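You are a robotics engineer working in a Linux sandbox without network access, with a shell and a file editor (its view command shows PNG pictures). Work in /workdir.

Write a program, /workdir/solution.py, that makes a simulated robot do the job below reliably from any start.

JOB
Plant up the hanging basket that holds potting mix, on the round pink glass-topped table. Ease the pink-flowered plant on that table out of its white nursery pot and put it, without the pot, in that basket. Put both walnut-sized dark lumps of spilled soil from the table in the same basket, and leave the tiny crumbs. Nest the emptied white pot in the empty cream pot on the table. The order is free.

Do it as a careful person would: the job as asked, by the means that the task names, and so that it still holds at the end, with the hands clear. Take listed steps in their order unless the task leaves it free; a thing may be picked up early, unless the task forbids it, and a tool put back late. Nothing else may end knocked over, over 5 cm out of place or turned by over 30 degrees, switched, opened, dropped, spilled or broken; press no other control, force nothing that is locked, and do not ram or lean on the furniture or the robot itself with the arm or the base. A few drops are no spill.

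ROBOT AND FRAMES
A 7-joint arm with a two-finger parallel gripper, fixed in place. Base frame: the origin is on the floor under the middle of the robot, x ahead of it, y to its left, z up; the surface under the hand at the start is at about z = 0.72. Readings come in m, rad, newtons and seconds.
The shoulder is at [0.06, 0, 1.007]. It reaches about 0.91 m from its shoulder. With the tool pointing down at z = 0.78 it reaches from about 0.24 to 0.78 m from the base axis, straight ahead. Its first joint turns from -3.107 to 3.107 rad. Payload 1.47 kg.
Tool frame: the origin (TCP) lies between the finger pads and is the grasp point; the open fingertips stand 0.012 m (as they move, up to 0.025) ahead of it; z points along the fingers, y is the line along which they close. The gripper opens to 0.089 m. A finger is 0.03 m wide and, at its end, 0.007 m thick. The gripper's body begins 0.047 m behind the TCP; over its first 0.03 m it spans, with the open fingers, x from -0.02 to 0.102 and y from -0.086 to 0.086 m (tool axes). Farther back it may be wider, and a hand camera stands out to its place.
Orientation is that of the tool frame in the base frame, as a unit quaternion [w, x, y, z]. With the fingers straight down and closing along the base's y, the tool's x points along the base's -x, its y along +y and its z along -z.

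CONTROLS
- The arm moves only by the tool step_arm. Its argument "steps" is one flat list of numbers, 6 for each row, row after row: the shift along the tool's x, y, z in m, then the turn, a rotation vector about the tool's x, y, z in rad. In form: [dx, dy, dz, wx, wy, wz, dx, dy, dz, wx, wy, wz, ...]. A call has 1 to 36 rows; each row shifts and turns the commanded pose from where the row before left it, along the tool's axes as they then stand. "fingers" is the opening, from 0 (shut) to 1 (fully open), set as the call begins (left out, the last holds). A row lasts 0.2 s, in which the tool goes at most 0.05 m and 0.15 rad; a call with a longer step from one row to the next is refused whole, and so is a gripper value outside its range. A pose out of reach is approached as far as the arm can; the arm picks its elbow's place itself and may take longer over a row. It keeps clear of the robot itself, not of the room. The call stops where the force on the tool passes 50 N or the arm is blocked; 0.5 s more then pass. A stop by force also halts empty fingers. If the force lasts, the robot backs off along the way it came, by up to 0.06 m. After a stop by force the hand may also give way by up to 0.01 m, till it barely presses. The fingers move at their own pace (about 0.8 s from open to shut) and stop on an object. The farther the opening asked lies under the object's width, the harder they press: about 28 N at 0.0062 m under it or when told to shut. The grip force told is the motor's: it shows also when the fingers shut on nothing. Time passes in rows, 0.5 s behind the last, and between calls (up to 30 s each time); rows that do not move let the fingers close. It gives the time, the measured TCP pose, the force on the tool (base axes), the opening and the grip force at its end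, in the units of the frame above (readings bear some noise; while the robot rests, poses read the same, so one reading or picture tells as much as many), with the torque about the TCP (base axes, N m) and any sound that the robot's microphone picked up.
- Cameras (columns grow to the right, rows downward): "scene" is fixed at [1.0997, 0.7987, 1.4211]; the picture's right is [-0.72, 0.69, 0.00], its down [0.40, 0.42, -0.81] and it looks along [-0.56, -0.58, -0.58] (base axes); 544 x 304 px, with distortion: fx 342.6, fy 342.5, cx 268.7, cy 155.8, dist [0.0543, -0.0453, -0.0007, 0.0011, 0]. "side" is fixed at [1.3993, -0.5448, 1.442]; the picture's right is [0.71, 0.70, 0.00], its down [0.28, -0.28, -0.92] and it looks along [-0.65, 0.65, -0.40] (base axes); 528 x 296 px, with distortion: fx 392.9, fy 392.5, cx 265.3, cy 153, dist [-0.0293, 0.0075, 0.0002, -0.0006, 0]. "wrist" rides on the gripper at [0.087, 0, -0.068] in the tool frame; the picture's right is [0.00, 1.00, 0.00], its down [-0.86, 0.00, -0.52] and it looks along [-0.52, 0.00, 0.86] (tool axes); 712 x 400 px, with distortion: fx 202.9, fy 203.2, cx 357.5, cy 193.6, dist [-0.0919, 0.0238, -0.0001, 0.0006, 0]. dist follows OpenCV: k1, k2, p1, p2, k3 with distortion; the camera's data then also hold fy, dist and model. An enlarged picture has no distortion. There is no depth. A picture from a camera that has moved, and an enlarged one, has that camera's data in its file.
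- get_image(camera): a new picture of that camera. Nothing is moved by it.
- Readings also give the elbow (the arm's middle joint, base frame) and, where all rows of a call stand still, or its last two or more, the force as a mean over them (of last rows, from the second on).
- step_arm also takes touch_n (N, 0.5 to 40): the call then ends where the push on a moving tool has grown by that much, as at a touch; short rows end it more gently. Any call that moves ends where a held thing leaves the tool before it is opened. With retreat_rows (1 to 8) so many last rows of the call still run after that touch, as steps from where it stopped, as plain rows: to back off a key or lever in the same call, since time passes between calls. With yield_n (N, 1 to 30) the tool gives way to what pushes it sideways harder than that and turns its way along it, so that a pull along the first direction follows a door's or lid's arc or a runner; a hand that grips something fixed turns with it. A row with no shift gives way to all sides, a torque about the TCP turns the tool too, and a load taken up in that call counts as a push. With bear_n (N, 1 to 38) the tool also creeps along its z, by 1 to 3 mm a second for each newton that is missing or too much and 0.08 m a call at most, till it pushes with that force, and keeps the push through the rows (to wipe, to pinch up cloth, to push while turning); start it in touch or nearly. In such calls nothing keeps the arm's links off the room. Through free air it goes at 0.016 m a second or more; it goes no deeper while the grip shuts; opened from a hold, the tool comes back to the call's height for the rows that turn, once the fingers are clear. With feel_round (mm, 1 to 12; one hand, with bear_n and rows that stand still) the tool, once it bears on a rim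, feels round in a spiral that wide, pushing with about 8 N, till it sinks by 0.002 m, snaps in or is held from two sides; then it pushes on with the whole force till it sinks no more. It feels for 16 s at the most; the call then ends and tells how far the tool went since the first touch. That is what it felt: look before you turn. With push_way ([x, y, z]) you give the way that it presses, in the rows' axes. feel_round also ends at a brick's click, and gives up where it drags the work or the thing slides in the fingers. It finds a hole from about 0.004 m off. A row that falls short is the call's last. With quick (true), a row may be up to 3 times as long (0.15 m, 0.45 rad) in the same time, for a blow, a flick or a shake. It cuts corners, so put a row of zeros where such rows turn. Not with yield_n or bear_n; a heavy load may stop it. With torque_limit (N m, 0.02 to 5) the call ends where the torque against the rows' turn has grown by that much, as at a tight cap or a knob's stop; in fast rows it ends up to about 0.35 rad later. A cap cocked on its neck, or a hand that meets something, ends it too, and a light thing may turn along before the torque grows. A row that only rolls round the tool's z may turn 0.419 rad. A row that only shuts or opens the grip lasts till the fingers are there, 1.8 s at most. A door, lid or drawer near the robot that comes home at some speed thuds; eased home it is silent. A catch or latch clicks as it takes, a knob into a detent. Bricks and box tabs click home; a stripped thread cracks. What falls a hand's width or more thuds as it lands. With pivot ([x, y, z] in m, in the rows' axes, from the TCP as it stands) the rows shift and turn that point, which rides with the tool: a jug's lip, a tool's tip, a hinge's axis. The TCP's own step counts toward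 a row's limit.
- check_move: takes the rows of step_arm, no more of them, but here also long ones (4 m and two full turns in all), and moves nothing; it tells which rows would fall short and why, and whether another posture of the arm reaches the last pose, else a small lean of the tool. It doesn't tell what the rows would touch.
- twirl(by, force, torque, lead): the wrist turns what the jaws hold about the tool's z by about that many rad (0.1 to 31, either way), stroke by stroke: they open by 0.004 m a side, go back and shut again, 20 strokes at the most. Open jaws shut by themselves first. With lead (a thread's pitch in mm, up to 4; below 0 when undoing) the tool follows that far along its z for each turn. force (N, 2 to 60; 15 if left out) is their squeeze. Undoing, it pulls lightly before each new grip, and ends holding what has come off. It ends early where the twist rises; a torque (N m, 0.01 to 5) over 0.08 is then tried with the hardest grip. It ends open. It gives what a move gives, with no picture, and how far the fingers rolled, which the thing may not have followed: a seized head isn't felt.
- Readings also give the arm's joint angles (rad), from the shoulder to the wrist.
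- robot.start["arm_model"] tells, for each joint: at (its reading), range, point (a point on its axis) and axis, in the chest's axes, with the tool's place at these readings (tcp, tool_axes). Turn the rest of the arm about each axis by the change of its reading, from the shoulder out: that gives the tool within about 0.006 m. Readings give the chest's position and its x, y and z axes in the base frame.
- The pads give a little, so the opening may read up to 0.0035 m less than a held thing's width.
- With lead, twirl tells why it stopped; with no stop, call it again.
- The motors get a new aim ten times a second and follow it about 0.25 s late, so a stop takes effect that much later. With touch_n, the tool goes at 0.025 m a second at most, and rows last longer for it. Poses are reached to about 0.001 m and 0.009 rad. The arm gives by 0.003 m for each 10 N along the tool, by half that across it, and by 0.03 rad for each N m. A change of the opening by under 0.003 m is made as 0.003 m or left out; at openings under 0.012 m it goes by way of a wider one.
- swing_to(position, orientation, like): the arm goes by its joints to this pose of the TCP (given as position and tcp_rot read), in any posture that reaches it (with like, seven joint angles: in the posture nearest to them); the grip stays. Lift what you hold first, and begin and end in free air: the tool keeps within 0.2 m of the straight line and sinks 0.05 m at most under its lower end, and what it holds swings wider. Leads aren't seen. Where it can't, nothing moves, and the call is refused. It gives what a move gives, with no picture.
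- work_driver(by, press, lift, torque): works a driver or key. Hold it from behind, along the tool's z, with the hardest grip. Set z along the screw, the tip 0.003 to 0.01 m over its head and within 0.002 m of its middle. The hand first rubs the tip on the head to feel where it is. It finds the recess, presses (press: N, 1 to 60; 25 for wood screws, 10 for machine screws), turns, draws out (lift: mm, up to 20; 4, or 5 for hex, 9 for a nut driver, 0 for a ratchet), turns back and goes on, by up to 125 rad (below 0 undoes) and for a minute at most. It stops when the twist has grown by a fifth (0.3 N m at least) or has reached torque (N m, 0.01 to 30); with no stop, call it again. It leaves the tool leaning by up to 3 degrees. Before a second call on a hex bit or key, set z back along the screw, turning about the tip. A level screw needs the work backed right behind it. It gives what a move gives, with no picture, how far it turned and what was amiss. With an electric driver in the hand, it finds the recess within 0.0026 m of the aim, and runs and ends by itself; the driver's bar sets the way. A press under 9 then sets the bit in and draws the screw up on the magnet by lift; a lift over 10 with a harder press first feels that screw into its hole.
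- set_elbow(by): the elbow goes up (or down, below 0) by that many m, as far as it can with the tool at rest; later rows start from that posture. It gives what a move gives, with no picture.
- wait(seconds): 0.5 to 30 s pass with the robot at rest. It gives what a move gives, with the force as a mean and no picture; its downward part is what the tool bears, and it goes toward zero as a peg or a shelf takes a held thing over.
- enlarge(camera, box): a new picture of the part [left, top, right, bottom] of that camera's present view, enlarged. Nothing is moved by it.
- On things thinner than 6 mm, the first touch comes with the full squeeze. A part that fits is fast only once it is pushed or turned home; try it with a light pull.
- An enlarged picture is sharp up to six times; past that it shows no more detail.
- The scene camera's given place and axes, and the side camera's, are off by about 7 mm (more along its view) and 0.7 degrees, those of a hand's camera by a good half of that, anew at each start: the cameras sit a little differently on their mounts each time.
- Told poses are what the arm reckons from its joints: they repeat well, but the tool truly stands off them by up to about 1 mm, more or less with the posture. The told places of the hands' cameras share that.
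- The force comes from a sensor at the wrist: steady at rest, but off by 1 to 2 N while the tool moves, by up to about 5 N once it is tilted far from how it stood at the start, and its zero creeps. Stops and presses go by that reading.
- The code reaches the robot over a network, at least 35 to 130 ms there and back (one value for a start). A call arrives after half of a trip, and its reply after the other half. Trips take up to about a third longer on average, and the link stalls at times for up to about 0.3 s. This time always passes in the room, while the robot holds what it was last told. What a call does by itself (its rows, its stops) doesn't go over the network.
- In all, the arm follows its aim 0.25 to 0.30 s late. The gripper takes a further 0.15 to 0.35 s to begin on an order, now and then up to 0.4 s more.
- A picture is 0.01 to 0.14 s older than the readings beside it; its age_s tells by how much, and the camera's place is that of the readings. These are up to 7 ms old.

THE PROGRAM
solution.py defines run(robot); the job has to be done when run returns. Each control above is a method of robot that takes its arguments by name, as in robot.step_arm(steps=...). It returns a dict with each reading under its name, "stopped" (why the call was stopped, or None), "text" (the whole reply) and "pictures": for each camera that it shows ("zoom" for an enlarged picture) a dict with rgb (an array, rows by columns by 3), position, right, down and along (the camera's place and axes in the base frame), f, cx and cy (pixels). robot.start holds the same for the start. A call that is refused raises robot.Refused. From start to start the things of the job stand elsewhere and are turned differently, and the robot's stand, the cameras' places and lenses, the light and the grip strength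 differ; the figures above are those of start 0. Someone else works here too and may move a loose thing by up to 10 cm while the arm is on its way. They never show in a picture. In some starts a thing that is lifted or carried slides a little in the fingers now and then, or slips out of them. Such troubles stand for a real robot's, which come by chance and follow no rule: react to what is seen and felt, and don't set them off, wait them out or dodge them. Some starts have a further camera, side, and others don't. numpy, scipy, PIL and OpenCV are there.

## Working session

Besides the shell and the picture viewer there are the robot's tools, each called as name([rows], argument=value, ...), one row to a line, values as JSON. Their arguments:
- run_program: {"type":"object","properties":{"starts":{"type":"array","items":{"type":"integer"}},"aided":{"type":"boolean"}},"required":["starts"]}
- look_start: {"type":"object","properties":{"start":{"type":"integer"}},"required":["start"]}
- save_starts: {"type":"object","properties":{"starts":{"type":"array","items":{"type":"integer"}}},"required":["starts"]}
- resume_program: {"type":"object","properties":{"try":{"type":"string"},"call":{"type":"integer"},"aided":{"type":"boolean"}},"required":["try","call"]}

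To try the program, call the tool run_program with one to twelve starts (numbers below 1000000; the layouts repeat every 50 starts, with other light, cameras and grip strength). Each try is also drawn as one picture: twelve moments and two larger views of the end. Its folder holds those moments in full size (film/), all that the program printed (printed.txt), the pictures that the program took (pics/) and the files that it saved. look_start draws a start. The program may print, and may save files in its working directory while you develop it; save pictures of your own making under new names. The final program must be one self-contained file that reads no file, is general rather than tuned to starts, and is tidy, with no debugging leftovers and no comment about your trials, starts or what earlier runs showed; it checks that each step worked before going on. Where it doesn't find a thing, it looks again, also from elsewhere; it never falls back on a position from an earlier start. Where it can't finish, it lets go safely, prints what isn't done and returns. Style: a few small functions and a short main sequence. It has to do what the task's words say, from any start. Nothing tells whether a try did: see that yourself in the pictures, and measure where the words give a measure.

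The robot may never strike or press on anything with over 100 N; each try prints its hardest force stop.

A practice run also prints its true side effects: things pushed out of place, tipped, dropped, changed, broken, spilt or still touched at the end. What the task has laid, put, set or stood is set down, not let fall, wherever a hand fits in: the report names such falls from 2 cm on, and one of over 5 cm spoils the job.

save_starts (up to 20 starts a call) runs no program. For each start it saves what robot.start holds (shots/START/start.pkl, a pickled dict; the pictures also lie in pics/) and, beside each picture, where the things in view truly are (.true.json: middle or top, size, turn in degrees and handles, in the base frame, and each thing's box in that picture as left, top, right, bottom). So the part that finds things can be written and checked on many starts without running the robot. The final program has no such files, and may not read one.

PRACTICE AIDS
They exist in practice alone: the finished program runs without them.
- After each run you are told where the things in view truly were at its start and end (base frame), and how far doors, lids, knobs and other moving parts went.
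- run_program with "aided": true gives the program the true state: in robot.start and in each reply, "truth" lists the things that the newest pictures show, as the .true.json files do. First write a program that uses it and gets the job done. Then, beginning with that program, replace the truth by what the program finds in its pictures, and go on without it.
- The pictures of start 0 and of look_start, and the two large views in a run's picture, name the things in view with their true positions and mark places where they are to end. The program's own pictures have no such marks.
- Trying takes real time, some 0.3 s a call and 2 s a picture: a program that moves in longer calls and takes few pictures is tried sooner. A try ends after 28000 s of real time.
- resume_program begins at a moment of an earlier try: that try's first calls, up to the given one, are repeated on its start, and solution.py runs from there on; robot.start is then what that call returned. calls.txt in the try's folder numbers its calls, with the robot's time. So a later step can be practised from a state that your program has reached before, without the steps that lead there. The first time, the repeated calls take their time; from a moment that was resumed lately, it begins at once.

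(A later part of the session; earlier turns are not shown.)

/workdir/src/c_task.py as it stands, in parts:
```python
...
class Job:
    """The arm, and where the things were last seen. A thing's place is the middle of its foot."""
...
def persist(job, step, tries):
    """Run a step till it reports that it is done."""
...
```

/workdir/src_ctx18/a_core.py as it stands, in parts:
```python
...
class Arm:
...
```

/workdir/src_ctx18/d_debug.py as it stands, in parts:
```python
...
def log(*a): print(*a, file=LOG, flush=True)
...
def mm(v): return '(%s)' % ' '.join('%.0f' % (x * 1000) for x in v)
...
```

run_program(starts=[127,128,129,130,131,132,133,134,135,136], aided=false)

```text
start 127: the program ran to its end; ended at 423 s after 228 calls; force stops 0; side effects: none; picture: runs/143_start127/film.png
truly, at the start (base frame, m): planted hanging basket middle [0.644, 0.485, 0.798], turned -35.0 degrees; soil clod middle [0.542, 0.159, 0.736], turned -135.0 degrees; soil clod middle [0.582, 0.085, 0.732], turned 153.0 degrees; pink calibrachoa nursery pot middle [0.378, 0.264, 0.781], turned -165.0 degrees; spare nursery pot middle [0.672, 0.163, 0.781], turned -45.0 degrees; pink calibrachoa shoots middle [0.384, 0.202, 0.896], turned to 0.1 degrees (shut 0.0, open -50.0); pink calibrachoa shoots middle [0.438, 0.26, 0.904], turned to 0.1 degrees (shut 0.0, open -50.0); pink calibrachoa shoots middle [0.307, 0.272, 0.874], turned to 0.2 degrees (shut 0.0, open -50.0); pink calibrachoa shoots middle [0.376, 0.327, 0.901], turned to 0.2 degrees (shut 0.0, open -50.0)
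truly, at the end (base frame, m): pink calibrachoa plant middle [0.683, 0.569, 0.842], turned -59.0 degrees; planted hanging basket middle [0.644, 0.486, 0.798], turned -35.0 degrees; soil clod middle [0.568, 0.464, 0.82], turned -9.0 degrees; soil clod middle [0.568, 0.511, 0.782], turned 180.0 degrees; pink calibrachoa nursery pot middle [0.671, 0.161, 0.818], turned 172.0 degrees; spare nursery pot middle [0.671, 0.161, 0.781], turned -42.0 degrees; plant label middle [0.382, 0.479, 0.89], turned 51.0 degrees; plant food jar lid middle [0.36, 0.499, 0.88], turned -39.0 degrees; pink calibrachoa shoots middle [0.711, 0.55, 0.972], turned to -0.2 degrees (shut 0.0, open -50.0); pink calibrachoa shoots middle [0.651, 0.629, 0.943], turned to -2.9 degrees (shut 0.0, open -50.0); plant food jar middle [0.36, 0.499, 0.803], turned -39.0 degrees; basket hanger cord middle [0.463, 0.497, 0.723]; pink calibrachoa shoots middle [0.777, 0.587, 0.946], turned to 0.6 degrees (shut 0.0, open -50.0); pink calibrachoa shoots middle [0.732, 0.667, 0.93], turned to 0.9 degrees (shut 0.0, open -50.0); basket hanger hook middle [0.445, 0.58, 0.723], turned 15.0 degrees; soil crumb middle [0.346, 0.325, 0.725], turned -45.0 degrees
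truly, parts that move: pink calibrachoa shoots turns from 0 (shut) to -50 (open) degrees: 0.1 at the start, 0.1 to 0.1 on the way, 0.1 at the end; pink calibrachoa shoots turns from 0 (shut) to -50 (open) degrees: 0.1 at the start, 0.1 to 0.1 on the way, 0.1 at the end; pink calibrachoa shoots turns from 0 (shut) to -50 (open) degrees: 0.2 at the start, 0.2 to 0.2 on the way, 0.2 at the end; pink calibrachoa shoots turns from 0 (shut) to -50 (open) degrees: 0.2 at the start, 0.2 to 0.2 on the way, 0.2 at the end; pink calibrachoa shoots turns from 0 (shut) to -50 (open) degrees: -9.4 at the start, -9.4 to -9.4 on the way, -9.4 at the end; pink calibrachoa shoots turns from 0 (shut) to -50 (open) degrees: 0.2 at the start, 0.2 to 0.2 on the way, 0.2 at the end; pink calibrachoa shoots turns from 0 (shut) to -50 (open) degrees: 0.1 at the start, 0.1 to 0.1 on the way, 0.1 at the end; pink calibrachoa shoots turns from 0 (shut) to -50 (open) degrees: 0.2 at the start, 0.2 to 0.2 on the way, 0.2 at the end

start 128: the program ran to its end; ended at 405 s after 219 calls; force stops 0; side effects: none; picture: runs/143_start128/film.png
truly, at the start (base frame, m): pink calibrachoa plant middle [0.413, 0.229, 0.776], turned -45.0 degrees; planted hanging basket middle [0.679, 0.45, 0.798], turned -35.0 degrees; soil clod middle [0.568, 0.027, 0.736], turned -107.0 degrees; soil clod middle [0.543, 0.2, 0.732], turned 24.0 degrees; pink calibrachoa nursery pot middle [0.413, 0.229, 0.781], turned -165.0 degrees; spare nursery pot middle [0.707, 0.128, 0.781], turned -45.0 degrees; pink calibrachoa shoots middle [0.419, 0.167, 0.896], turned to 0.1 degrees (shut 0.0, open -50.0); pink calibrachoa shoots middle [0.473, 0.225, 0.904], turned to 0.1 degrees (shut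 0.0, open -50.0); pink calibrachoa shoots middle [0.343, 0.237, 0.874], turned to 0.2 degrees (shut 0.0, open -50.0); pink calibrachoa shoots middle [0.411, 0.292, 0.901], turned to 0.2 degrees (shut 0.0, open -50.0)
truly, at the end (base frame, m): pink calibrachoa plant middle [0.721, 0.53, 0.842], turned -63.0 degrees; planted hanging basket middle [0.679, 0.451, 0.798], turned -35.0 degrees; soil clod middle [0.601, 0.478, 0.797], turned -36.0 degrees; soil clod middle [0.601, 0.45, 0.807], turned 43.0 degrees; pink calibrachoa nursery pot middle [0.706, 0.126, 0.817], turned 170.0 degrees; spare nursery pot middle [0.706, 0.127, 0.781], turned -42.0 degrees; plant label middle [0.417, 0.444, 0.89], turned 51.0 degrees; plant food jar lid middle [0.395, 0.464, 0.88], turned -39.0 degrees; pink calibrachoa shoots middle [0.737, 0.503, 0.973], turned to -0.3 degrees (shut 0.0, open -50.0); pink calibrachoa shoots middle [0.682, 0.587, 0.941], turned to -0.6 degrees (shut 0.0, open -50.0); plant food jar middle [0.395, 0.464, 0.803], turned -39.0 degrees; pink calibrachoa shoots middle [0.806, 0.538, 0.954], turned to 0.6 degrees (shut 0.0, open -50.0); basket hanger cord middle [0.498, 0.462, 0.723]; pink calibrachoa shoots middle [0.767, 0.62, 0.938], turned to 0.9 degrees (shut 0.0, open -50.0); basket hanger hook middle [0.481, 0.545, 0.723], turned 15.0 degrees; soil crumb middle [0.339, 0.375, 0.724], turned -45.0 degrees
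truly, parts that move: pink calibrachoa shoots turns from 0 (shut) to -50 (open) degrees: 0.1 at the start, 0.1 to 0.1 on the way, 0.1 at the end; pink calibrachoa shoots turns from 0 (shut) to -50 (open) degrees: 0.1 at the start, 0.1 to 0.1 on the way, 0.1 at the end; pink calibrachoa shoots turns from 0 (shut) to -50 (open) degrees: 0.2 at the start, 0.2 to 0.2 on the way, 0.2 at the end; pink calibrachoa shoots turns from 0 (shut) to -50 (open) degrees: 0.2 at the start, 0.2 to 0.2 on the way, 0.2 at the end; pink calibrachoa shoots turns from 0 (shut) to -50 (open) degrees: 0.2 at the start, 0.2 to 0.2 on the way, 0.2 at the end; pink calibrachoa shoots turns from 0 (shut) to -50 (open) degrees: 0.1 at the start, 0.1 to 0.1 on the way, 0.1 at the end; pink calibrachoa shoots turns from 0 (shut) to -50 (open) degrees: 0.2 at the start, 0.2 to 0.2 on the way, 0.2 at the end; pink calibrachoa shoots turns from 0 (shut) to -50 (open) degrees: 0.2 at the start, 0.2 to 0.2 on the way, 0.2 at the end

start 129: the program ran to its end; ended at 442 s after 238 calls; force stops 0; side effects: none; picture: runs/143_start129/film.png
truly, at the start (base frame, m): pink calibrachoa plant middle [0.342, 0.228, 0.776], turned -45.0 degrees; planted hanging basket middle [0.608, 0.45, 0.798], turned -35.0 degrees; soil clod middle [0.389, 0.051, 0.737], turned 52.0 degrees; soil clod middle [0.47, 0.159, 0.732], turned -7.0 degrees; pink calibrachoa nursery pot middle [0.342, 0.229, 0.781], turned -165.0 degrees; spare nursery pot middle [0.636, 0.128, 0.781], turned -45.0 degrees; pink calibrachoa shoots middle [0.348, 0.167, 0.896], turned to 0.1 degrees (shut 0.0, open -50.0); pink calibrachoa shoots middle [0.403, 0.225, 0.904], turned to 0.1 degrees (shut 0.0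, open -50.0); pink calibrachoa shoots middle [0.272, 0.237, 0.874], turned to 0.2 degrees (shut 0.0, open -50.0); pink calibrachoa shoots middle [0.341, 0.292, 0.901], turned to 0.2 degrees (shut 0.0, open -50.0); plant label middle [0.346, 0.444, 0.89], turned 51.0 degrees
truly, at the end (base frame, m): pink calibrachoa plant middle [0.666, 0.542, 0.841], turned -63.0 degrees; planted hanging basket middle [0.608, 0.45, 0.798], turned -35.0 degrees; soil clod middle [0.535, 0.479, 0.793], turned 134.0 degrees; soil clod middle [0.526, 0.438, 0.813], turned 48.0 degrees; pink calibrachoa nursery pot middle [0.635, 0.125, 0.817], turned 167.0 degrees; spare nursery pot middle [0.636, 0.126, 0.781], turned -45.0 degrees; plant label middle [0.346, 0.444, 0.89], turned 51.0 degrees; plant food jar lid middle [0.324, 0.464, 0.88], turned -39.0 degrees; pink calibrachoa shoots middle [0.643, 0.598, 0.946], turned to -0.5 degrees (shut 0.0, open -50.0); pink calibrachoa shoots middle [0.701, 0.513, 0.968], turned to -0.4 degrees (shut 0.0, open -50.0); plant food jar middle [0.324, 0.464, 0.803], turned -39.0 degrees; pink calibrachoa shoots middle [0.767, 0.547, 0.94], turned to 0.6 degrees (shut 0.0, open -50.0); pink calibrachoa shoots middle [0.727, 0.63, 0.931], turned to 0.9 degrees (shut 0.0, open -50.0); basket hanger cord middle [0.427, 0.462, 0.723]; basket hanger hook middle [0.41, 0.545, 0.723], turned 15.0 degrees; soil crumb middle [0.311, 0.29, 0.725], turned -45.0 degrees
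truly, parts that move: pink calibrachoa shoots turns from 0 (shut) to -50 (open) degrees: 0.1 at the start, 0.1 to 0.1 on the way, 0.1 at the end; pink calibrachoa shoots turns from 0 (shut) to -50 (open) degrees: 0.1 at the start, 0.1 to 0.1 on the way, 0.1 at the end; pink calibrachoa shoots turns from 0 (shut) to -50 (open) degrees: 0.2 at the start, 0.2 to 0.2 on the way, 0.2 at the end; pink calibrachoa shoots turns from 0 (shut) to -50 (open) degrees: 0.2 at the start, 0.2 to 0.2 on the way, 0.2 at the end; pink calibrachoa shoots turns from 0 (shut) to -50 (open) degrees: 0.1 at the start, 0.1 to 0.1 on the way, 0.1 at the end; pink calibrachoa shoots turns from 0 (shut) to -50 (open) degrees: -0.3 at the start, -0.3 to -0.3 on the way, -0.3 at the end; pink calibrachoa shoots turns from 0 (shut) to -50 (open) degrees: 0.2 at the start, 0.2 to 0.2 on the way, 0.2 at the end; pink calibrachoa shoots turns from 0 (shut) to -50 (open) degrees: 0.2 at the start, 0.2 to 0.2 on the way, 0.2 at the end
gather_clod: the lump is no longer there

start 130: the program ran to its end; ended at 448 s after 239 calls; force stops 0; side effects: none; picture: runs/143_start130/film.png
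truly, at the start (base frame, m): planted hanging basket middle [0.643, 0.415, 0.798], turned -35.0 degrees; soil clod middle [0.532, 0.004, 0.736], turned -105.0 degrees; soil clod middle [0.491, 0.096, 0.732], turned -75.0 degrees; pink calibrachoa nursery pot middle [0.378, 0.193, 0.781], turned -165.0 degrees; spare nursery pot middle [0.672, 0.092, 0.781], turned -45.0 degrees; pink calibrachoa shoots middle [0.376, 0.256, 0.901], turned to 0.2 degrees (shut 0.0, open -50.0); pink calibrachoa shoots middle [0.438, 0.189, 0.904], turned to 0.1 degrees (shut 0.0, open -50.0); plant label middle [0.382, 0.409, 0.89], turned 51.0 degrees; plant food jar lid middle [0.36, 0.428, 0.88], turned -39.0 degrees; pink calibrachoa shoots middle [0.307, 0.202, 0.874], turned to 0.2 degrees (shut 0.0, open -50.0); pink calibrachoa shoots middle [0.383, 0.132, 0.896], turned to 0.1 degrees (shut 0.0, open -50.0); plant food jar middle [0.36, 0.428, 0.803], turned -39.0 degrees
truly, at the end (base frame, m): pink calibrachoa plant middle [0.694, 0.507, 0.843], turned -66.0 degrees; planted hanging basket middle [0.658, 0.428, 0.798], turned -33.0 degrees; soil clod middle [0.576, 0.45, 0.8], turned -51.0 degrees; soil clod middle [0.579, 0.408, 0.813], turned -10.0 degrees; pink calibrachoa nursery pot middle [0.667, 0.09, 0.818], turned 176.0 degrees; spare nursery pot middle [0.667, 0.09, 0.781], turned -41.0 degrees; pink calibrachoa shoots middle [0.697, 0.476, 0.974], turned to -0.5 degrees (shut 0.0, open -50.0); plant label middle [0.382, 0.409, 0.89], turned 51.0 degrees; plant food jar lid middle [0.36, 0.428, 0.88], turned -39.0 degrees; pink calibrachoa shoots middle [0.648, 0.562, 0.941], turned to -1.0 degrees (shut 0.0, open -50.0); pink calibrachoa shoots middle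 [0.769, 0.508, 0.963], turned to 0.6 degrees (shut 0.0, open -50.0); pink calibrachoa shoots middle [0.734, 0.592, 0.947], turned to 0.9 degrees (shut 0.0, open -50.0); plant food jar middle [0.36, 0.428, 0.803], turned -39.0 degrees; basket hanger cord middle [0.462, 0.427, 0.723]; basket hanger hook middle [0.445, 0.509, 0.723], turned 15.0 degrees; soil crumb middle [0.346, 0.255, 0.725], turned -45.0 degrees
truly, parts that move: pink calibrachoa shoots turns from 0 (shut) to -50 (open) degrees: 0.2 at the start, 0.2 to 0.2 on the way, 0.2 at the end; pink calibrachoa shoots turns from 0 (shut) to -50 (open) degrees: 0.1 at the start, 0.1 to 0.1 on the way, 0.1 at the end; pink calibrachoa shoots turns from 0 (shut) to -50 (open) degrees: 0.2 at the start, 0.2 to 0.2 on the way, 0.2 at the end; pink calibrachoa shoots turns from 0 (shut) to -50 (open) degrees: 0.1 at the start, 0.1 to 0.1 on the way, 0.1 at the end; pink calibrachoa shoots turns from 0 (shut) to -50 (open) degrees: 0.2 at the start, 0.2 to 0.2 on the way, 0.2 at the end; pink calibrachoa shoots turns from 0 (shut) to -50 (open) degrees: -10.4 at the start, -10.4 to -10.4 on the way, -10.4 at the end; pink calibrachoa shoots turns from 0 (shut) to -50 (open) degrees: 0.1 at the start, 0.1 to 0.1 on the way, 0.1 at the end; pink calibrachoa shoots turns from 0 (shut) to -50 (open) degrees: 0.2 at the start, 0.2 to 0.2 on the way, 0.2 at the end
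plant_up: something is in the hand's way

start 131: the program ran to its end; ended at 425 s after 227 calls; force stops 0; side effects: none; picture: runs/143_start131/film.png
truly, at the start (base frame, m): pink calibrachoa plant middle [0.413, 0.229, 0.776], turned -45.0 degrees; planted hanging basket middle [0.679, 0.45, 0.798], turned -35.0 degrees; soil clod middle [0.417, 0.072, 0.737], turned 52.0 degrees; soil clod middle [0.562, 0.168, 0.732], turned -128.0 degrees; pink calibrachoa nursery pot middle [0.413, 0.229, 0.781], turned -165.0 degrees; spare nursery pot middle [0.707, 0.128, 0.781], turned -45.0 degrees; pink calibrachoa shoots middle [0.419, 0.167, 0.896], turned to 0.1 degrees (shut 0.0, open -50.0); pink calibrachoa shoots middle [0.411, 0.292, 0.901], turned to 0.2 degrees (shut 0.0, open -50.0); pink calibrachoa shoots middle [0.473, 0.225, 0.904], turned to 0.1 degrees (shut 0.0, open -50.0); pink calibrachoa shoots middle [0.343, 0.237, 0.874], turned to 0.2 degrees (shut 0.0, open -50.0); plant label middle [0.417, 0.444, 0.89], turned 51.0 degrees; plant food jar lid middle [0.395, 0.464, 0.88], turned -39.0 degrees; plant food jar middle [0.395, 0.464, 0.803], turned -39.0 degrees
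truly, at the end (base frame, m): pink calibrachoa plant middle [0.717, 0.531, 0.844], turned -67.0 degrees; planted hanging basket middle [0.682, 0.453, 0.798], turned -35.0 degrees; soil clod middle [0.607, 0.442, 0.815], turned 164.0 degrees; soil clod middle [0.606, 0.489, 0.789], turned 49.0 degrees; pink calibrachoa nursery pot middle [0.705, 0.125, 0.818], turned 173.0 degrees; spare nursery pot middle [0.705, 0.126, 0.781], turned -41.0 degrees; plant label middle [0.417, 0.444, 0.89], turned 51.0 degrees; plant food jar lid middle [0.395, 0.464, 0.88], turned -39.0 degrees; pink calibrachoa shoots middle [0.712, 0.497, 0.974], turned to -0.5 degrees (shut 0.0, open -50.0); pink calibrachoa shoots middle [0.667, 0.585, 0.94], turned to -1.1 degrees (shut 0.0, open -50.0); plant food jar middle [0.395, 0.464, 0.803], turned -39.0 degrees; pink calibrachoa shoots middle [0.786, 0.529, 0.968], turned to 0.5 degrees (shut 0.0, open -50.0); pink calibrachoa shoots middle [0.753, 0.613, 0.952], turned to 0.8 degrees (shut 0.0, open -50.0); basket hanger cord middle [0.498, 0.462, 0.723]; basket hanger hook middle [0.481, 0.545, 0.723], turned 15.0 degrees; soil crumb middle [0.382, 0.29, 0.725], turned -45.0 degrees
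truly, parts that move: pink calibrachoa shoots turns from 0 (shut) to -50 (open) degrees: 0.1 at the start, -8.9 to 0.1 on the way, -8.9 at the end; pink calibrachoa shoots turns from 0 (shut) to -50 (open) degrees: 0.2 at the start, 0.2 to 0.2 on the way, 0.2 at the end; pink calibrachoa shoots turns from 0 (shut) to -50 (open) degrees: 0.1 at the start, 0.1 to 0.1 on the way, 0.1 at the end; pink calibrachoa shoots turns from 0 (shut) to -50 (open) degrees: 0.2 at the start, 0.2 to 0.2 on the way, 0.2 at the end; pink calibrachoa shoots turns from 0 (shut) to -50 (open) degrees: 0.3 at the start, 0.3 to 0.3 on the way, 0.3 at the end; pink calibrachoa shoots turns from 0 (shut) to -50 (open) degrees: -9.6 at the start, -10.9 to -9.6 on the way, -10.9 at the end; pink calibrachoa shoots turns from 0 (shut) to -50 (open) degrees: 0.2 at the start, 0.2 to 0.2 on the way, 0.2 at the end; pink calibrachoa shoots turns from 0 (shut) to -50 (open) degrees: 0.2 at the start, 0.2 to 0.2 on the way, 0.2 at the end

start 132: the program ran to its end; ended at 442 s after 239 calls; force stops 0; side effects: none; picture: runs/143_start132/film.png
truly, at the start (base frame, m): pink calibrachoa plant middle [0.413, 0.158, 0.776], turned -45.0 degrees; planted hanging basket middle [0.679, 0.379, 0.798], turned -35.0 degrees; soil clod middle [0.461, -0.002, 0.736], turned 84.0 degrees; soil clod middle [0.616, -0.017, 0.732], turned -16.0 degrees; pink calibrachoa nursery pot middle [0.413, 0.158, 0.781], turned -165.0 degrees; spare nursery pot middle [0.707, 0.057, 0.781], turned -45.0 degrees; pink calibrachoa shoots middle [0.412, 0.221, 0.901], turned to 0.2 degrees (shut 0.0, open -50.0); plant label middle [0.417, 0.373, 0.89], turned 51.0 degrees; plant food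 jar lid middle [0.395, 0.393, 0.88], turned -39.0 degrees; pink calibrachoa shoots middle [0.474, 0.154, 0.904], turned to 0.1 degrees (shut 0.0, open -50.0); pink calibrachoa shoots middle [0.343, 0.166, 0.874], turned to 0.2 degrees (shut 0.0, open -50.0); pink calibrachoa shoots middle [0.419, 0.096, 0.896], turned to 0.1 degrees (shut 0.0, open -50.0); plant food jar middle [0.395, 0.393, 0.803], turned -39.0 degrees; basket hanger cord middle [0.498, 0.391, 0.723]
truly, at the end (base frame, m): pink calibrachoa plant middle [0.725, 0.456, 0.843], turned -68.0 degrees; planted hanging basket middle [0.679, 0.379, 0.798], turned -35.0 degrees; soil clod middle [0.609, 0.384, 0.807], turned -165.0 degrees; soil clod middle [0.609, 0.417, 0.8], turned -20.0 degrees; pink calibrachoa nursery pot middle [0.707, 0.058, 0.818], turned 168.0 degrees; spare nursery pot middle [0.707, 0.058, 0.781], turned -45.0 degrees; pink calibrachoa shoots middle [0.722, 0.426, 0.974], turned to -0.6 degrees (shut 0.0, open -50.0); plant label middle [0.417, 0.373, 0.89], turned 51.0 degrees; plant food jar lid middle [0.395, 0.393, 0.88], turned -39.0 degrees; pink calibrachoa shoots middle [0.681, 0.514, 0.941], turned to -4.2 degrees (shut 0.0, open -50.0); pink calibrachoa shoots middle [0.795, 0.456, 0.965], turned to 0.5 degrees (shut 0.0, open -50.0); pink calibrachoa shoots middle [0.765, 0.541, 0.947], turned to 0.9 degrees (shut 0.0, open -50.0); plant food jar middle [0.395, 0.393, 0.803], turned -39.0 degrees; basket hanger cord middle [0.498, 0.391, 0.723]; basket hanger hook middle [0.481, 0.474, 0.723], turned 15.0 degrees; soil crumb middle [0.38, 0.216, 0.725], turned -45.0 degrees
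truly, parts that move: pink calibrachoa shoots turns from 0 (shut) to -50 (open) degrees: 0.2 at the start, 0.2 to 0.2 on the way, 0.2 at the end; pink calibrachoa shoots turns from 0 (shut) to -50 (open) degrees: 0.1 at the start, 0.1 to 0.1 on the way, 0.1 at the end; pink calibrachoa shoots turns from 0 (shut) to -50 (open) degrees: 0.2 at the start, 0.2 to 0.2 on the way, 0.2 at the end; pink calibrachoa shoots turns from 0 (shut) to -50 (open) degrees: 0.1 at the start, -6.3 to 0.1 on the way, -6.3 at the end; pink calibrachoa shoots turns from 0 (shut) to -50 (open) degrees: 0.3 at the start, 0.3 to 0.3 on the way, 0.3 at the end; pink calibrachoa shoots turns from 0 (shut) to -50 (open) degrees: -8.7 at the start, -8.7 to -8.7 on the way, -8.7 at the end; pink calibrachoa shoots turns from 0 (shut) to -50 (open) degrees: 0 at the start, 0 to 0 on the way, 0 at the end; pink calibrachoa shoots turns from 0 (shut) to -50 (open) degrees: 0.2 at the start, 0.2 to 0.2 on the way, 0.2 at the end
gather_clod: the lump is no longer there

start 133: the program ran to its end; ended at 441 s after 240 calls; force stops 0; side effects: none; picture: runs/143_start133/film.png
truly, at the start (base frame, m): pink calibrachoa plant middle [0.378, 0.193, 0.776], turned -45.0 degrees; planted hanging basket middle [0.643, 0.415, 0.798], turned -35.0 degrees; soil clod middle [0.609, 0.022, 0.736], turned -41.0 degrees; soil clod middle [0.47, 0.102, 0.732], turned 151.0 degrees; pink calibrachoa nursery pot middle [0.378, 0.193, 0.781], turned -165.0 degrees; spare nursery pot middle [0.672, 0.092, 0.781], turned -45.0 degrees; plant label middle [0.382, 0.409, 0.89], turned 51.0 degrees; plant food jar lid middle [0.36, 0.428, 0.88], turned -39.0 degrees; pink calibrachoa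 shoots middle [0.376, 0.256, 0.901], turned to 0.2 degrees (shut 0.0, open -50.0); pink calibrachoa shoots middle [0.438, 0.189, 0.904], turned to 0.1 degrees (shut 0.0, open -50.0); pink calibrachoa shoots middle [0.307, 0.202, 0.874], turned to 0.2 degrees (shut 0.0, open -50.0); plant food jar middle [0.36, 0.428, 0.803], turned -39.0 degrees; pink calibrachoa shoots middle [0.383, 0.132, 0.896], turned to 0.1 degrees (shut 0.0, open -50.0); soil crumb middle [0.3, 0.307, 0.725], turned -45.0 degrees; basket hanger cord middle [0.462, 0.427, 0.723]; soil crumb middle [0.346, 0.255, 0.725], turned -45.0 degrees
truly, at the end (base frame, m): pink calibrachoa plant middle [0.684, 0.49, 0.842], turned -64.0 degrees; planted hanging basket middle [0.643, 0.415, 0.798], turned -35.0 degrees; soil clod middle [0.56, 0.437, 0.802], turned -38.0 degrees; soil clod middle [0.569, 0.405, 0.809], turned -168.0 degrees; pink calibrachoa nursery pot middle [0.669, 0.091, 0.818], turned 173.0 degrees; spare nursery pot middle [0.669, 0.091, 0.781], turned -43.0 degrees; pink calibrachoa shoots middle [0.684, 0.464, 0.974], turned to -0.5 degrees (shut 0.0, open -50.0); pink calibrachoa shoots middle [0.636, 0.547, 0.939], turned to -3.6 degrees (shut 0.0, open -50.0); plant label middle [0.382, 0.409, 0.89], turned 51.0 degrees; plant food jar lid middle [0.36, 0.428, 0.88], turned -39.0 degrees; pink calibrachoa shoots middle [0.755, 0.498, 0.964], turned to 0.5 degrees (shut 0.0, open -50.0); pink calibrachoa shoots middle [0.718, 0.58, 0.944], turned to 0.9 degrees (shut 0.0, open -50.0); plant food jar middle [0.36, 0.428, 0.803], turned -39.0 degrees; basket hanger cord middle [0.462, 0.427, 0.723]; basket hanger hook middle [0.445, 0.509, 0.723], turned 15.0 degrees; soil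 crumb middle [0.346, 0.255, 0.725], turned -45.0 degrees
truly, parts that move: pink calibrachoa shoots turns from 0 (shut) to -50 (open) degrees: 0.2 at the start, 0.2 to 0.2 on the way, 0.2 at the end; pink calibrachoa shoots turns from 0 (shut) to -50 (open) degrees: 0.1 at the start, 0.1 to 0.1 on the way, 0.1 at the end; pink calibrachoa shoots turns from 0 (shut) to -50 (open) degrees: 0.2 at the start, 0.2 to 0.2 on the way, 0.2 at the end; pink calibrachoa shoots turns from 0 (shut) to -50 (open) degrees: 0.1 at the start, 0.1 to 0.1 on the way, 0.1 at the end; pink calibrachoa shoots turns from 0 (shut) to -50 (open) degrees: -9.3 at the start, -9.3 to -9.3 on the way, -9.3 at the end; pink calibrachoa shoots turns from 0 (shut) to -50 (open) degrees: 0.2 at the start, 0.2 to 0.2 on the way, 0.2 at the end; pink calibrachoa shoots turns from 0 (shut) to -50 (open) degrees: 0.1 at the start, 0.1 to 0.1 on the way, 0.1 at the end; pink calibrachoa shoots turns from 0 (shut) to -50 (open) degrees: 0.2 at the start, 0.2 to 0.2 on the way, 0.2 at the end
gather_clod: the lump is no longer there

start 134: the program ran to its end; ended at 487 s after 254 calls; force stops 0; side effects: none; picture: runs/143_start134/film.png
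truly, at the start (base frame, m): pink calibrachoa plant middle [0.449, 0.193, 0.776], turned -45.0 degrees; planted hanging basket middle [0.714, 0.415, 0.798], turned -35.0 degrees; soil clod middle [0.559, 0.05, 0.736], turned 139.0 degrees; soil clod middle [0.59, 0.123, 0.732], turned 10.0 degrees; pink calibrachoa nursery pot middle [0.448, 0.193, 0.781], turned -165.0 degrees; spare nursery pot middle [0.742, 0.092, 0.781], turned -45.0 degrees; pink calibrachoa shoots middle [0.454, 0.132, 0.896], turned to 0.1 degrees (shut 0.0, open -50.0); pink calibrachoa shoots middle [0.509, 0.189, 0.904], turned to 0.1 degrees (shut 0.0, open -50.0); pink calibrachoa shoots middle [0.378, 0.202, 0.874], turned to 0.2 degrees (shut 0.0, open -50.0); pink calibrachoa shoots middle [0.447, 0.256, 0.901], turned to 0.2 degrees (shut 0.0, open -50.0)
truly, at the end (base frame, m): pink calibrachoa plant middle [0.759, 0.489, 0.841], turned -69.0 degrees; planted hanging basket middle [0.714, 0.415, 0.798], turned -35.0 degrees; soil clod middle [0.639, 0.448, 0.801], turned 130.0 degrees; soil clod middle [0.624, 0.414, 0.808], turned 120.0 degrees; pink calibrachoa nursery pot middle [0.74, 0.092, 0.818], turned 174.0 degrees; spare nursery pot middle [0.74, 0.092, 0.781], turned -44.0 degrees; plant label middle [0.452, 0.409, 0.89], turned 51.0 degrees; plant food jar lid middle [0.43, 0.428, 0.88], turned -39.0 degrees; pink calibrachoa shoots middle [0.761, 0.459, 0.972], turned to -0.5 degrees (shut 0.0, open -50.0); pink calibrachoa shoots middle [0.719, 0.547, 0.94], turned to -3.1 degrees (shut 0.0, open -50.0); plant food jar middle [0.43, 0.428, 0.803], turned -39.0 degrees; pink calibrachoa shoots middle [0.835, 0.487, 0.96], turned to 0.6 degrees (shut 0.0,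 open -50.0); basket hanger cord middle [0.533, 0.427, 0.723]; pink calibrachoa shoots middle [0.804, 0.573, 0.943], turned to 0.8 degrees (shut 0.0, open -50.0); basket hanger hook middle [0.516, 0.51, 0.723], turned 15.0 degrees; soil crumb middle [0.417, 0.254, 0.725], turned -46.0 degrees
truly, parts that move: pink calibrachoa shoots turns from 0 (shut) to -50 (open) degrees: 0.1 at the start, 0.1 to 0.1 on the way, 0.1 at the end; pink calibrachoa shoots turns from 0 (shut) to -50 (open) degrees: 0.1 at the start, 0.1 to 0.1 on the way, 0.1 at the end; pink calibrachoa shoots turns from 0 (shut) to -50 (open) degrees: 0.2 at the start, 0.2 to 0.2 on the way, 0.2 at the end; pink calibrachoa shoots turns from 0 (shut) to -50 (open) degrees: 0.2 at the start, 0.2 to 0.2 on the way, 0.2 at the end; pink calibrachoa shoots turns from 0 (shut) to -50 (open) degrees: -9.4 at the start, -9.4 to -9.4 on the way, -9.4 at the end; pink calibrachoa shoots turns from 0 (shut) to -50 (open) degrees: 0.2 at the start, 0.2 to 0.2 on the way, 0.2 at the end; pink calibrachoa shoots turns from 0 (shut) to -50 (open) degrees: 0.1 at the start, 0.1 to 0.1 on the way, 0.1 at the end; pink calibrachoa shoots turns from 0 (shut) to -50 (open) degrees: 0.2 at the start, 0.2 to 0.2 on the way, 0.2 at the end
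gather_clod: missed the lump

start 135: the program ran to its end; ended at 552 s after 322 calls; force stops 0; side effects: none; picture: runs/143_start135/film.png
truly, at the start (base frame, m): pink calibrachoa plant middle [0.378, 0.264, 0.776], turned -45.0 degrees; planted hanging basket middle [0.643, 0.485, 0.798], turned -35.0 degrees; soil clod middle [0.456, 0.144, 0.736], turned -145.0 degrees; soil clod middle [0.558, 0.068, 0.732], turned 134.0 degrees; pink calibrachoa nursery pot middle [0.378, 0.264, 0.781], turned -165.0 degrees; spare nursery pot middle [0.672, 0.163, 0.781], turned -45.0 degrees; pink calibrachoa shoots middle [0.383, 0.202, 0.896], turned to 0.1 degrees (shut 0.0, open -50.0); pink calibrachoa shoots middle [0.438, 0.26, 0.904], turned to 0.1 degrees (shut 0.0, open -50.0); pink calibrachoa shoots middle [0.307, 0.273, 0.874], turned to 0.2 degrees (shut 0.0, open -50.0)
truly, at the end (base frame, m): pink calibrachoa plant middle [0.681, 0.567, 0.841], turned -63.0 degrees; planted hanging basket middle [0.643, 0.486, 0.798], turned -35.0 degrees; soil clod middle [0.61, 0.416, 0.813], turned -96.0 degrees; soil clod middle [0.562, 0.515, 0.791], turned 161.0 degrees; pink calibrachoa nursery pot middle [0.669, 0.161, 0.818], turned 172.0 degrees; spare nursery pot middle [0.669, 0.162, 0.781], turned -40.0 degrees; plant food jar lid middle [0.36, 0.499, 0.88], turned -39.0 degrees; plant label middle [0.382, 0.48, 0.89], turned 51.0 degrees; plant food jar middle [0.36, 0.499, 0.803], turned -39.0 degrees; soil crumb middle [0.3, 0.378, 0.725], turned -45.0 degrees; soil crumb middle [0.287, 0.315, 0.724], turned -45.0 degrees; soil crumb middle [0.304, 0.411, 0.724], turned -45.0 degrees; soil crumb middle [0.305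, 0.274, 0.725], turned -45.0 degrees; soil crumb middle [0.346, 0.326, 0.725], turned -45.0 degrees
truly, parts that move: pink calibrachoa shoots turns from 0 (shut) to -50 (open) degrees: 0.1 at the start, 0.1 to 0.1 on the way, 0.1 at the end; pink calibrachoa shoots turns from 0 (shut) to -50 (open) degrees: 0.1 at the start, 0.1 to 0.1 on the way, 0.1 at the end; pink calibrachoa shoots turns from 0 (shut) to -50 (open) degrees: 0.2 at the start, 0.2 to 0.2 on the way, 0.2 at the end; pink calibrachoa shoots turns from 0 (shut) to -50 (open) degrees: 0.2 at the start, 0.2 to 0.2 on the way, 0.2 at the end; pink calibrachoa shoots turns from 0 (shut) to -50 (open) degrees: -10 at the start, -10 to -10 on the way, -10 at the end; pink calibrachoa shoots turns from 0 (shut) to -50 (open) degrees: 0.2 at the start, 0.2 to 0.2 on the way, 0.2 at the end; pink calibrachoa shoots turns from 0 (shut) to -50 (open) degrees: 0.1 at the start, 0.1 to 0.1 on the way, 0.1 at the end; pink calibrachoa shoots turns from 0 (shut) to -50 (open) degrees: 0.2 at the start, 0.2 to 0.2 on the way, 0.2 at the end
gather_clod: the arm fell short
gather_clod: the arm fell short
gather_clod: the arm fell short
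gather_clod: the arm fell short
gather_clod: the arm fell short
gather_clod: the arm fell short
gather_clod: the arm fell short
gather_clod: the arm fell short
gather_clod: the arm fell short
make_room: the arm fell short
gather_clod: no lump is to be seen there from above
gather_clod: no lump is to be seen there from above
gather_clod: no lump is to be seen there from above
gather_clod: no lump is to be seen there from above
gather_clod: no lump is to be seen there from above
gather_clod: no lump is to be seen there from above
not done: both lumps of soil in the basket

start 136: the program ran to its end; ended at 182 s after 105 calls; force stops 0; side effects: none; picture: runs/143_start136/film.png
truly, at the start (base frame, m): planted hanging basket middle [0.643, 0.415, 0.798], turned -35.0 degrees; soil clod middle [0.404, 0.049, 0.736], turned -166.0 degrees; soil clod middle [0.546, 0.142, 0.732], turned -136.0 degrees; pink calibrachoa nursery pot middle [0.378, 0.193, 0.781], turned -165.0 degrees; spare nursery pot middle [0.672, 0.092, 0.781], turned -45.0 degrees; plant label middle [0.382, 0.409, 0.89], turned 51.0 degrees; pink calibrachoa shoots middle [0.376, 0.256, 0.901], turned to 0.2 degrees (shut 0.0, open -50.0); plant food jar lid middle [0.36, 0.428, 0.88], turned -39.0 degrees; pink calibrachoa shoots middle [0.307, 0.202, 0.874], turned to 0.2 degrees (shut 0.0, open -50.0); pink calibrachoa shoots middle [0.438, 0.189, 0.904], turned to 0.1 degrees (shut 0.0, open -50.0); pink calibrachoa shoots middle [0.383, 0.132, 0.896], turned to 0.1 degrees (shut 0.0, open -50.0); plant food jar middle [0.36, 0.428, 0.803], turned -39.0 degrees
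truly, at the end (base frame, m): pink calibrachoa plant middle [0.378, 0.193, 0.776], turned -45.0 degrees; planted hanging basket middle [0.643, 0.415, 0.798], turned -35.0 degrees; soil clod middle [0.569, 0.417, 0.813], turned -19.0 degrees; soil clod middle [0.554, 0.439, 0.8], turned 146.0 degrees; pink calibrachoa nursery pot middle [0.378, 0.193, 0.781], turned -165.0 degrees; spare nursery pot middle [0.672, 0.092, 0.781], turned -45.0 degrees; plant label middle [0.382, 0.409, 0.89], turned 51.0 degrees; pink calibrachoa shoots middle [0.376, 0.256, 0.901], turned to 0.2 degrees (shut 0.0, open -50.0); pink calibrachoa shoots middle [0.438, 0.19, 0.904], turned to 0.1 degrees (shut 0.0, open -50.0); plant food jar lid middle [0.36, 0.428, 0.88], turned -39.0 degrees; pink calibrachoa shoots middle [0.384, 0.132, 0.896], turned to -0.3 degrees (shut 0.0, open -50.0); plant food jar middle [0.36, 0.428, 0.803], turned -39.0 degrees; pink calibrachoa shoots middle [0.307, 0.202, 0.874], turned to 0.2 degrees (shut 0.0, open -50.0)
truly, parts that move: pink calibrachoa shoots turns from 0 (shut) to -50 (open) degrees: 0.2 at the start, 0.2 to 0.2 on the way, 0.2 at the end; pink calibrachoa shoots turns from 0 (shut) to -50 (open) degrees: 0.2 at the start, 0.2 to 0.2 on the way, 0.2 at the end; pink calibrachoa shoots turns from 0 (shut) to -50 (open) degrees: 0.1 at the start, 0.1 to 0.1 on the way, 0.1 at the end; pink calibrachoa shoots turns from 0 (shut) to -50 (open) degrees: 0.1 at the start, -0.3 to 0.1 on the way, -0.3 at the end
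gather_clod: the arm fell short
gather_clod: the arm fell short
gather_clod: the arm fell short
gather_clod: the arm fell short
gather_clod: the arm fell short
gather_clod: the arm fell short
gather_clod: the arm fell short
gather_clod: the arm fell short
make_room: the arm fell short
make_room: the arm fell short
make_room: the arm fell short
make_room: the arm fell short
not done: both lumps of soil in the basket
not done: the plant in the basket
not done: the white pot in the cream pot
```

```bash
cd /workdir; sed -n 55,110p runs/143_start136/calls.txt | tr '\n' ';'; echo; sed -n 55,130p runs/143_start135/calls.txt | tr '\n' ';'; ls runs/143_start136/pics | grep png | tr '\n' ' '
```

```text
55 99.1 s wait;56 100.6 s step_arm;57 102.6 s step_arm;58 104.4 s step_arm;59 106.3 s swing_to;60 107.9 s step_arm;61 109.0 s wait;62 109.2 s get_image;63 113.3 s swing_to;64 114.2 s step_arm;65 115.3 s wait;66 115.4 s get_image;67 120.5 s swing_to;68 121.3 s step_arm;69 122.5 s wait;70 122.6 s get_image;71 122.8 s enlarge;72 125.6 s swing_to;73 127.0 s step_arm;74 138.3 s step_arm;75 139.4 s wait;76 139.6 s get_image;77 143.7 s step_arm;78 144.9 s step_arm;79 146.9 s step_arm;80 152.7 s step_arm;81 157.0 s step_arm;82 159.5 s step_arm;83 161.1 s wait;84 162.3 s step_arm;85 163.9 s wait;86 165.3 s step_arm;87 166.5 s step_arm;88 167.3 s step_arm;89 168.2 s step_arm;90 169.3 s step_arm;91 170.2 s step_arm;92 171.0 s step_arm;93 171.9 s step_arm;94 172.8 s step_arm;95 173.6 s step_arm;96 174.6 s step_arm;97 175.5 s step_arm;98 176.4 s step_arm;99 177.2 s step_arm;100 178.1 s step_arm;101 178.9 s step_arm;102 179.8 s step_arm;103 180.7 s step_arm;104 181.5 s step_arm;105 182.4 s step_arm;
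55 94.7 s wait;56 96.7 s step_arm;57 98.7 s step_arm;58 100.3 s step_arm;59 102.4 s swing_to;60 104.6 s step_arm;61 105.7 s wait;62 105.8 s get_image;63 110.1 s swing_to;64 110.9 s step_arm;65 112.0 s wait;66 112.2 s get_image;67 117.2 s swing_to;68 118.1 s step_arm;69 119.2 s wait;70 119.3 s get_image;71 119.6 s enlarge;72 122.1 s swing_to;73 123.5 s step_arm;74 135.5 s step_arm;75 136.7 s wait;76 136.8 s get_image;77 140.1 s step_arm;78 141.6 s step_arm;79 142.8 s step_arm;80 147.6 s step_arm;81 151.0 s step_arm;82 155.2 s step_arm;83 156.3 s step_arm;84 158.1 s step_arm;85 158.9 s step_arm;86 159.8 s step_arm;87 160.6 s step_arm;88 161.5 s step_arm;89 162.4 s step_arm;90 163.3 s step_arm;91 164.1 s step_arm;92 165.0 s step_arm;93 165.8 s step_arm;94 166.6 s step_arm;95 167.5 s step_arm;96 168.5 s step_arm;97 169.4 s step_arm;98 170.2 s step_arm;99 171.1 s step_arm;100 175.1 s swing_to;101 176.4 s step_arm;102 177.5 s wait;103 177.7 s get_image;104 182.3 s swing_to;105 183.2 s step_arm;106 184.3 s wait;107 184.4 s get_image;108 186.8 s swing_to;109 188.3 s step_arm;110 189.5 s wait;111 189.6 s get_image;112 193.8 s swing_to;113 194.7 s step_arm;114 195.8 s wait;115 195.9 s get_image;116 201.0 s swing_to;117 202.6 s step_arm;118 206.1 s step_arm;119 207.2 s wait;120 207.3 s get_image;121 211.3 s step_arm;122 212.4 s wait;123 212.5 s get_image;124 214.5 s step_arm;125 217.5 s step_arm;126 225.0 s step_arm;127 226.9 s step_arm;128 227.9 s step_arm;129 229.1 s wait;130 231.5 s step_arm;000_scene.png 000_side.png 000_wrist.png 004_wrist.png 009_wrist.png 014_wrist.png 019_wrist.png 024_wrist.png 029_wrist.png 034_wrist.png 038_wrist.png 043_wrist.png 048_wrist.png 049_zoom.png 056_wrist.png 077_wrist.png 082_wrist.png 087_wrist.png 088_zoom.png 095_wrist.png 
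```

View /workdir/runs/143_start136/film.png

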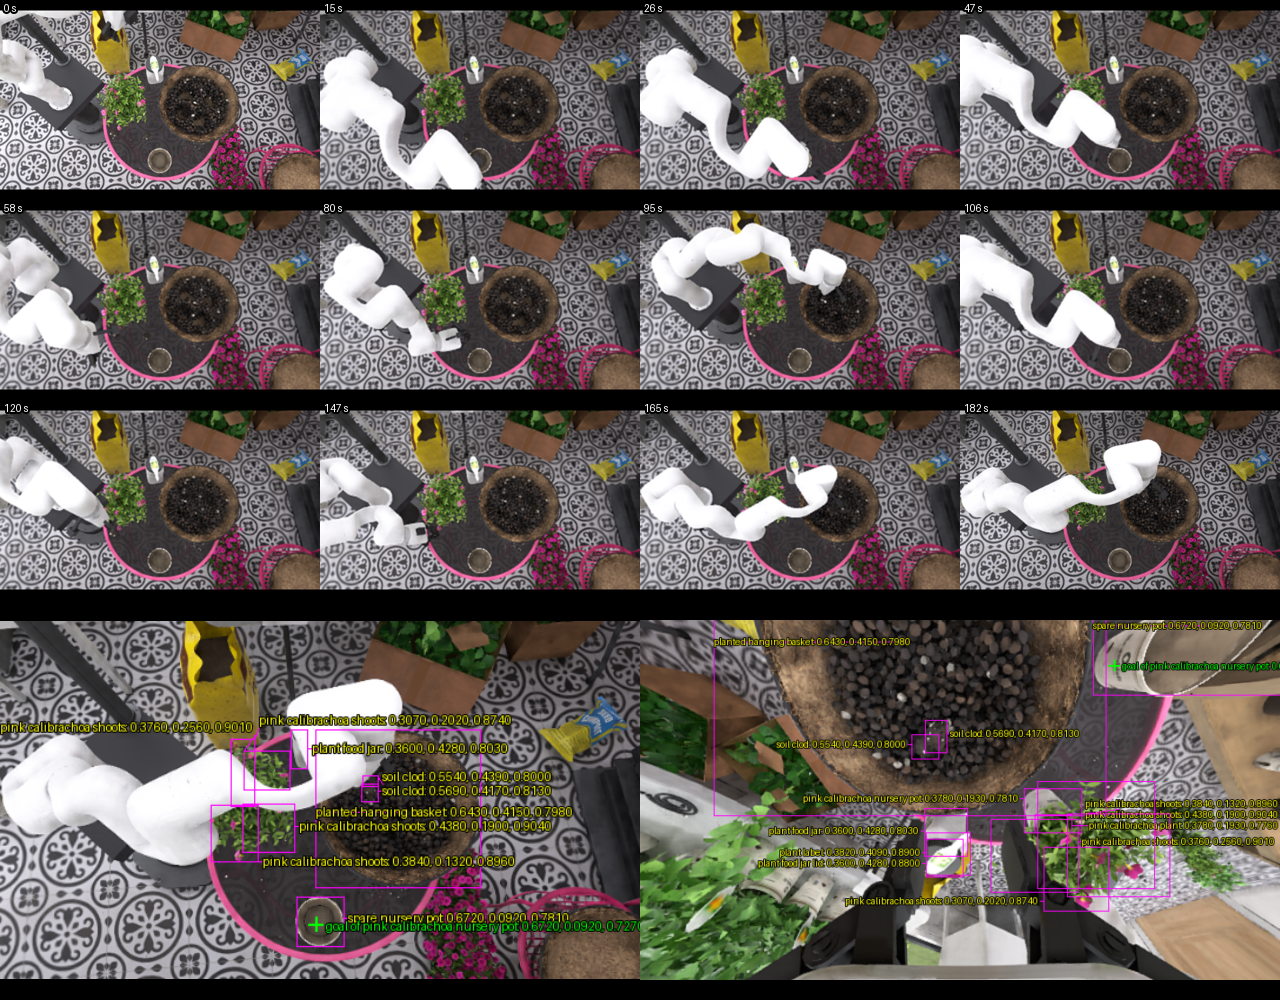

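```bash
cd /workdir && cat > src/p23.py <<'E'
def probe(robot):
    rd = Arm.read
    def rd2(a, r):
        rd(a, r); f = sys._getframe(1); who = f.f_code.co_name + '<' + f.f_back.f_code.co_name + '<' + f.f_back.f_back.f_code.co_name
        if not who.startswith(('rest', 'grip')): log('J', mm(a.p), 'z', np.round(a.R[:, 2], 1), np.round(a.joints, 1), who)
    Arm.read = rd2
    job = Job(robot)
    persist(job, survey, 3); persist(job, gather_clod, 4)
E
./b.sh a_core.py b_view.py c_task.py d_debug.py p23.py
```

```text
(no output)
```

run_program(starts=[135,136], aided=true)

```text
start 135: the program ran to its end; ended at 173 s after 96 calls; force stops 0; side effects: none; picture: runs/144_start135/film.png
truly, at the start (base frame, m): pink calibrachoa plant middle [0.378, 0.264, 0.776], turned -45.0 degrees; planted hanging basket middle [0.643, 0.485, 0.798], turned -35.0 degrees; soil clod middle [0.456, 0.144, 0.736], turned -145.0 degrees; soil clod middle [0.558, 0.068, 0.732], turned 134.0 degrees; pink calibrachoa nursery pot middle [0.378, 0.264, 0.781], turned -165.0 degrees; spare nursery pot middle [0.672, 0.163, 0.781], turned -45.0 degrees; pink calibrachoa shoots middle [0.383, 0.202, 0.896], turned to 0.1 degrees (shut 0.0, open -50.0); pink calibrachoa shoots middle [0.438, 0.26, 0.904], turned to 0.1 degrees (shut 0.0, open -50.0); pink calibrachoa shoots middle [0.307, 0.273, 0.874], turned to 0.2 degrees (shut 0.0, open -50.0)
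truly, at the end (base frame, m): pink calibrachoa plant middle [0.378, 0.264, 0.776], turned -45.0 degrees; planted hanging basket middle [0.643, 0.485, 0.798], turned -35.0 degrees; soil clod middle [0.567, 0.464, 0.826], turned -2.0 degrees; soil clod middle [0.563, 0.518, 0.793], turned 163.0 degrees; pink calibrachoa nursery pot middle [0.378, 0.264, 0.781], turned -165.0 degrees; spare nursery pot middle [0.672, 0.163, 0.781], turned -45.0 degrees; plant label middle [0.382, 0.48, 0.89], turned 51.0 degrees; plant food jar lid middle [0.36, 0.499, 0.88], turned -39.0 degrees; pink calibrachoa shoots middle [0.376, 0.327, 0.901], turned to 0.2 degrees (shut 0.0, open -50.0); pink calibrachoa shoots middle [0.438, 0.26, 0.904], turned to 0.1 degrees (shut 0.0, open -50.0); plant food jar middle [0.36, 0.499, 0.803], turned -39.0 degrees; pink calibrachoa shoots middle [0.307, 0.273, 0.874], turned to 0.2 degrees (shut 0.0, open -50.0); pink calibrachoa shoots middle [0.383, 0.202, 0.896], turned to 0.1 degrees (shut 0.0, open -50.0); basket hanger cord middle [0.462, 0.498, 0.723]; basket hanger hook middle [0.445, 0.58, 0.723], turned 15.0 degrees; soil crumb middle [0.304, 0.411, 0.724], turned -45.0 degrees
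truly, parts that move: pink calibrachoa shoots turns from 0 (shut) to -50 (open) degrees: 0.1 at the start, 0.1 to 0.1 on the way, 0.1 at the end; pink calibrachoa shoots turns from 0 (shut) to -50 (open) degrees: 0.1 at the start, 0.1 to 0.1 on the way, 0.1 at the end; pink calibrachoa shoots turns from 0 (shut) to -50 (open) degrees: 0.2 at the start, 0.2 to 0.2 on the way, 0.2 at the end; pink calibrachoa shoots turns from 0 (shut) to -50 (open) degrees: 0.2 at the start, 0.2 to 0.2 on the way, 0.2 at the end

start 136: the program ran to its end; ended at 177 s after 96 calls; force stops 0; side effects: none; picture: runs/144_start136/film.png
truly, at the start (base frame, m): planted hanging basket middle [0.643, 0.415, 0.798], turned -35.0 degrees; soil clod middle [0.404, 0.049, 0.736], turned -166.0 degrees; soil clod middle [0.546, 0.142, 0.732], turned -136.0 degrees; pink calibrachoa nursery pot middle [0.378, 0.193, 0.781], turned -165.0 degrees; spare nursery pot middle [0.672, 0.092, 0.781], turned -45.0 degrees; plant label middle [0.382, 0.409, 0.89], turned 51.0 degrees; pink calibrachoa shoots middle [0.376, 0.256, 0.901], turned to 0.2 degrees (shut 0.0, open -50.0); plant food jar lid middle [0.36, 0.428, 0.88], turned -39.0 degrees; pink calibrachoa shoots middle [0.307, 0.202, 0.874], turned to 0.2 degrees (shut 0.0, open -50.0); pink calibrachoa shoots middle [0.438, 0.189, 0.904], turned to 0.1 degrees (shut 0.0, open -50.0); pink calibrachoa shoots middle [0.383, 0.132, 0.896], turned to 0.1 degrees (shut 0.0, open -50.0); plant food jar middle [0.36, 0.428, 0.803], turned -39.0 degrees
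truly, at the end (base frame, m): planted hanging basket middle [0.643, 0.415, 0.798], turned -35.0 degrees; soil clod middle [0.563, 0.412, 0.818], turned -17.0 degrees; soil clod middle [0.568, 0.447, 0.789], turned -150.0 degrees; pink calibrachoa nursery pot middle [0.378, 0.193, 0.781], turned -165.0 degrees; spare nursery pot middle [0.674, 0.094, 0.781], turned -49.0 degrees; plant label middle [0.382, 0.409, 0.89], turned 51.0 degrees; plant food jar lid middle [0.36, 0.428, 0.88], turned -39.0 degrees; pink calibrachoa shoots middle [0.376, 0.256, 0.901], turned to 0.2 degrees (shut 0.0, open -50.0); pink calibrachoa shoots middle [0.438, 0.189, 0.904], turned to 0.1 degrees (shut 0.0, open -50.0); plant food jar middle [0.36, 0.428, 0.803], turned -39.0 degrees; pink calibrachoa shoots middle [0.307, 0.202, 0.874], turned to 0.2 degrees (shut 0.0, open -50.0); pink calibrachoa shoots middle [0.383, 0.132, 0.896], turned to 0.1 degrees (shut 0.0, open -50.0); basket hanger cord middle [0.462, 0.427, 0.723]; basket hanger hook middle [0.445, 0.509, 0.723], turned 15.0 degrees; soil crumb middle [0.346, 0.255, 0.725], turned -45.0 degrees; soil crumb middle [0.3, 0.307, 0.725], turned -45.0 degrees
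truly, parts that move: pink calibrachoa shoots turns from 0 (shut) to -50 (open) degrees: 0.2 at the start, 0.2 to 0.2 on the way, 0.2 at the end; pink calibrachoa shoots turns from 0 (shut) to -50 (open) degrees: 0.2 at the start, 0.2 to 0.2 on the way, 0.2 at the end; pink calibrachoa shoots turns from 0 (shut) to -50 (open) degrees: 0.1 at the start, 0.1 to 0.1 on the way, 0.1 at the end; pink calibrachoa shoots turns from 0 (shut) to -50 (open) degrees: 0.1 at the start, 0.1 to 0.1 on the way, 0.1 at the end
```

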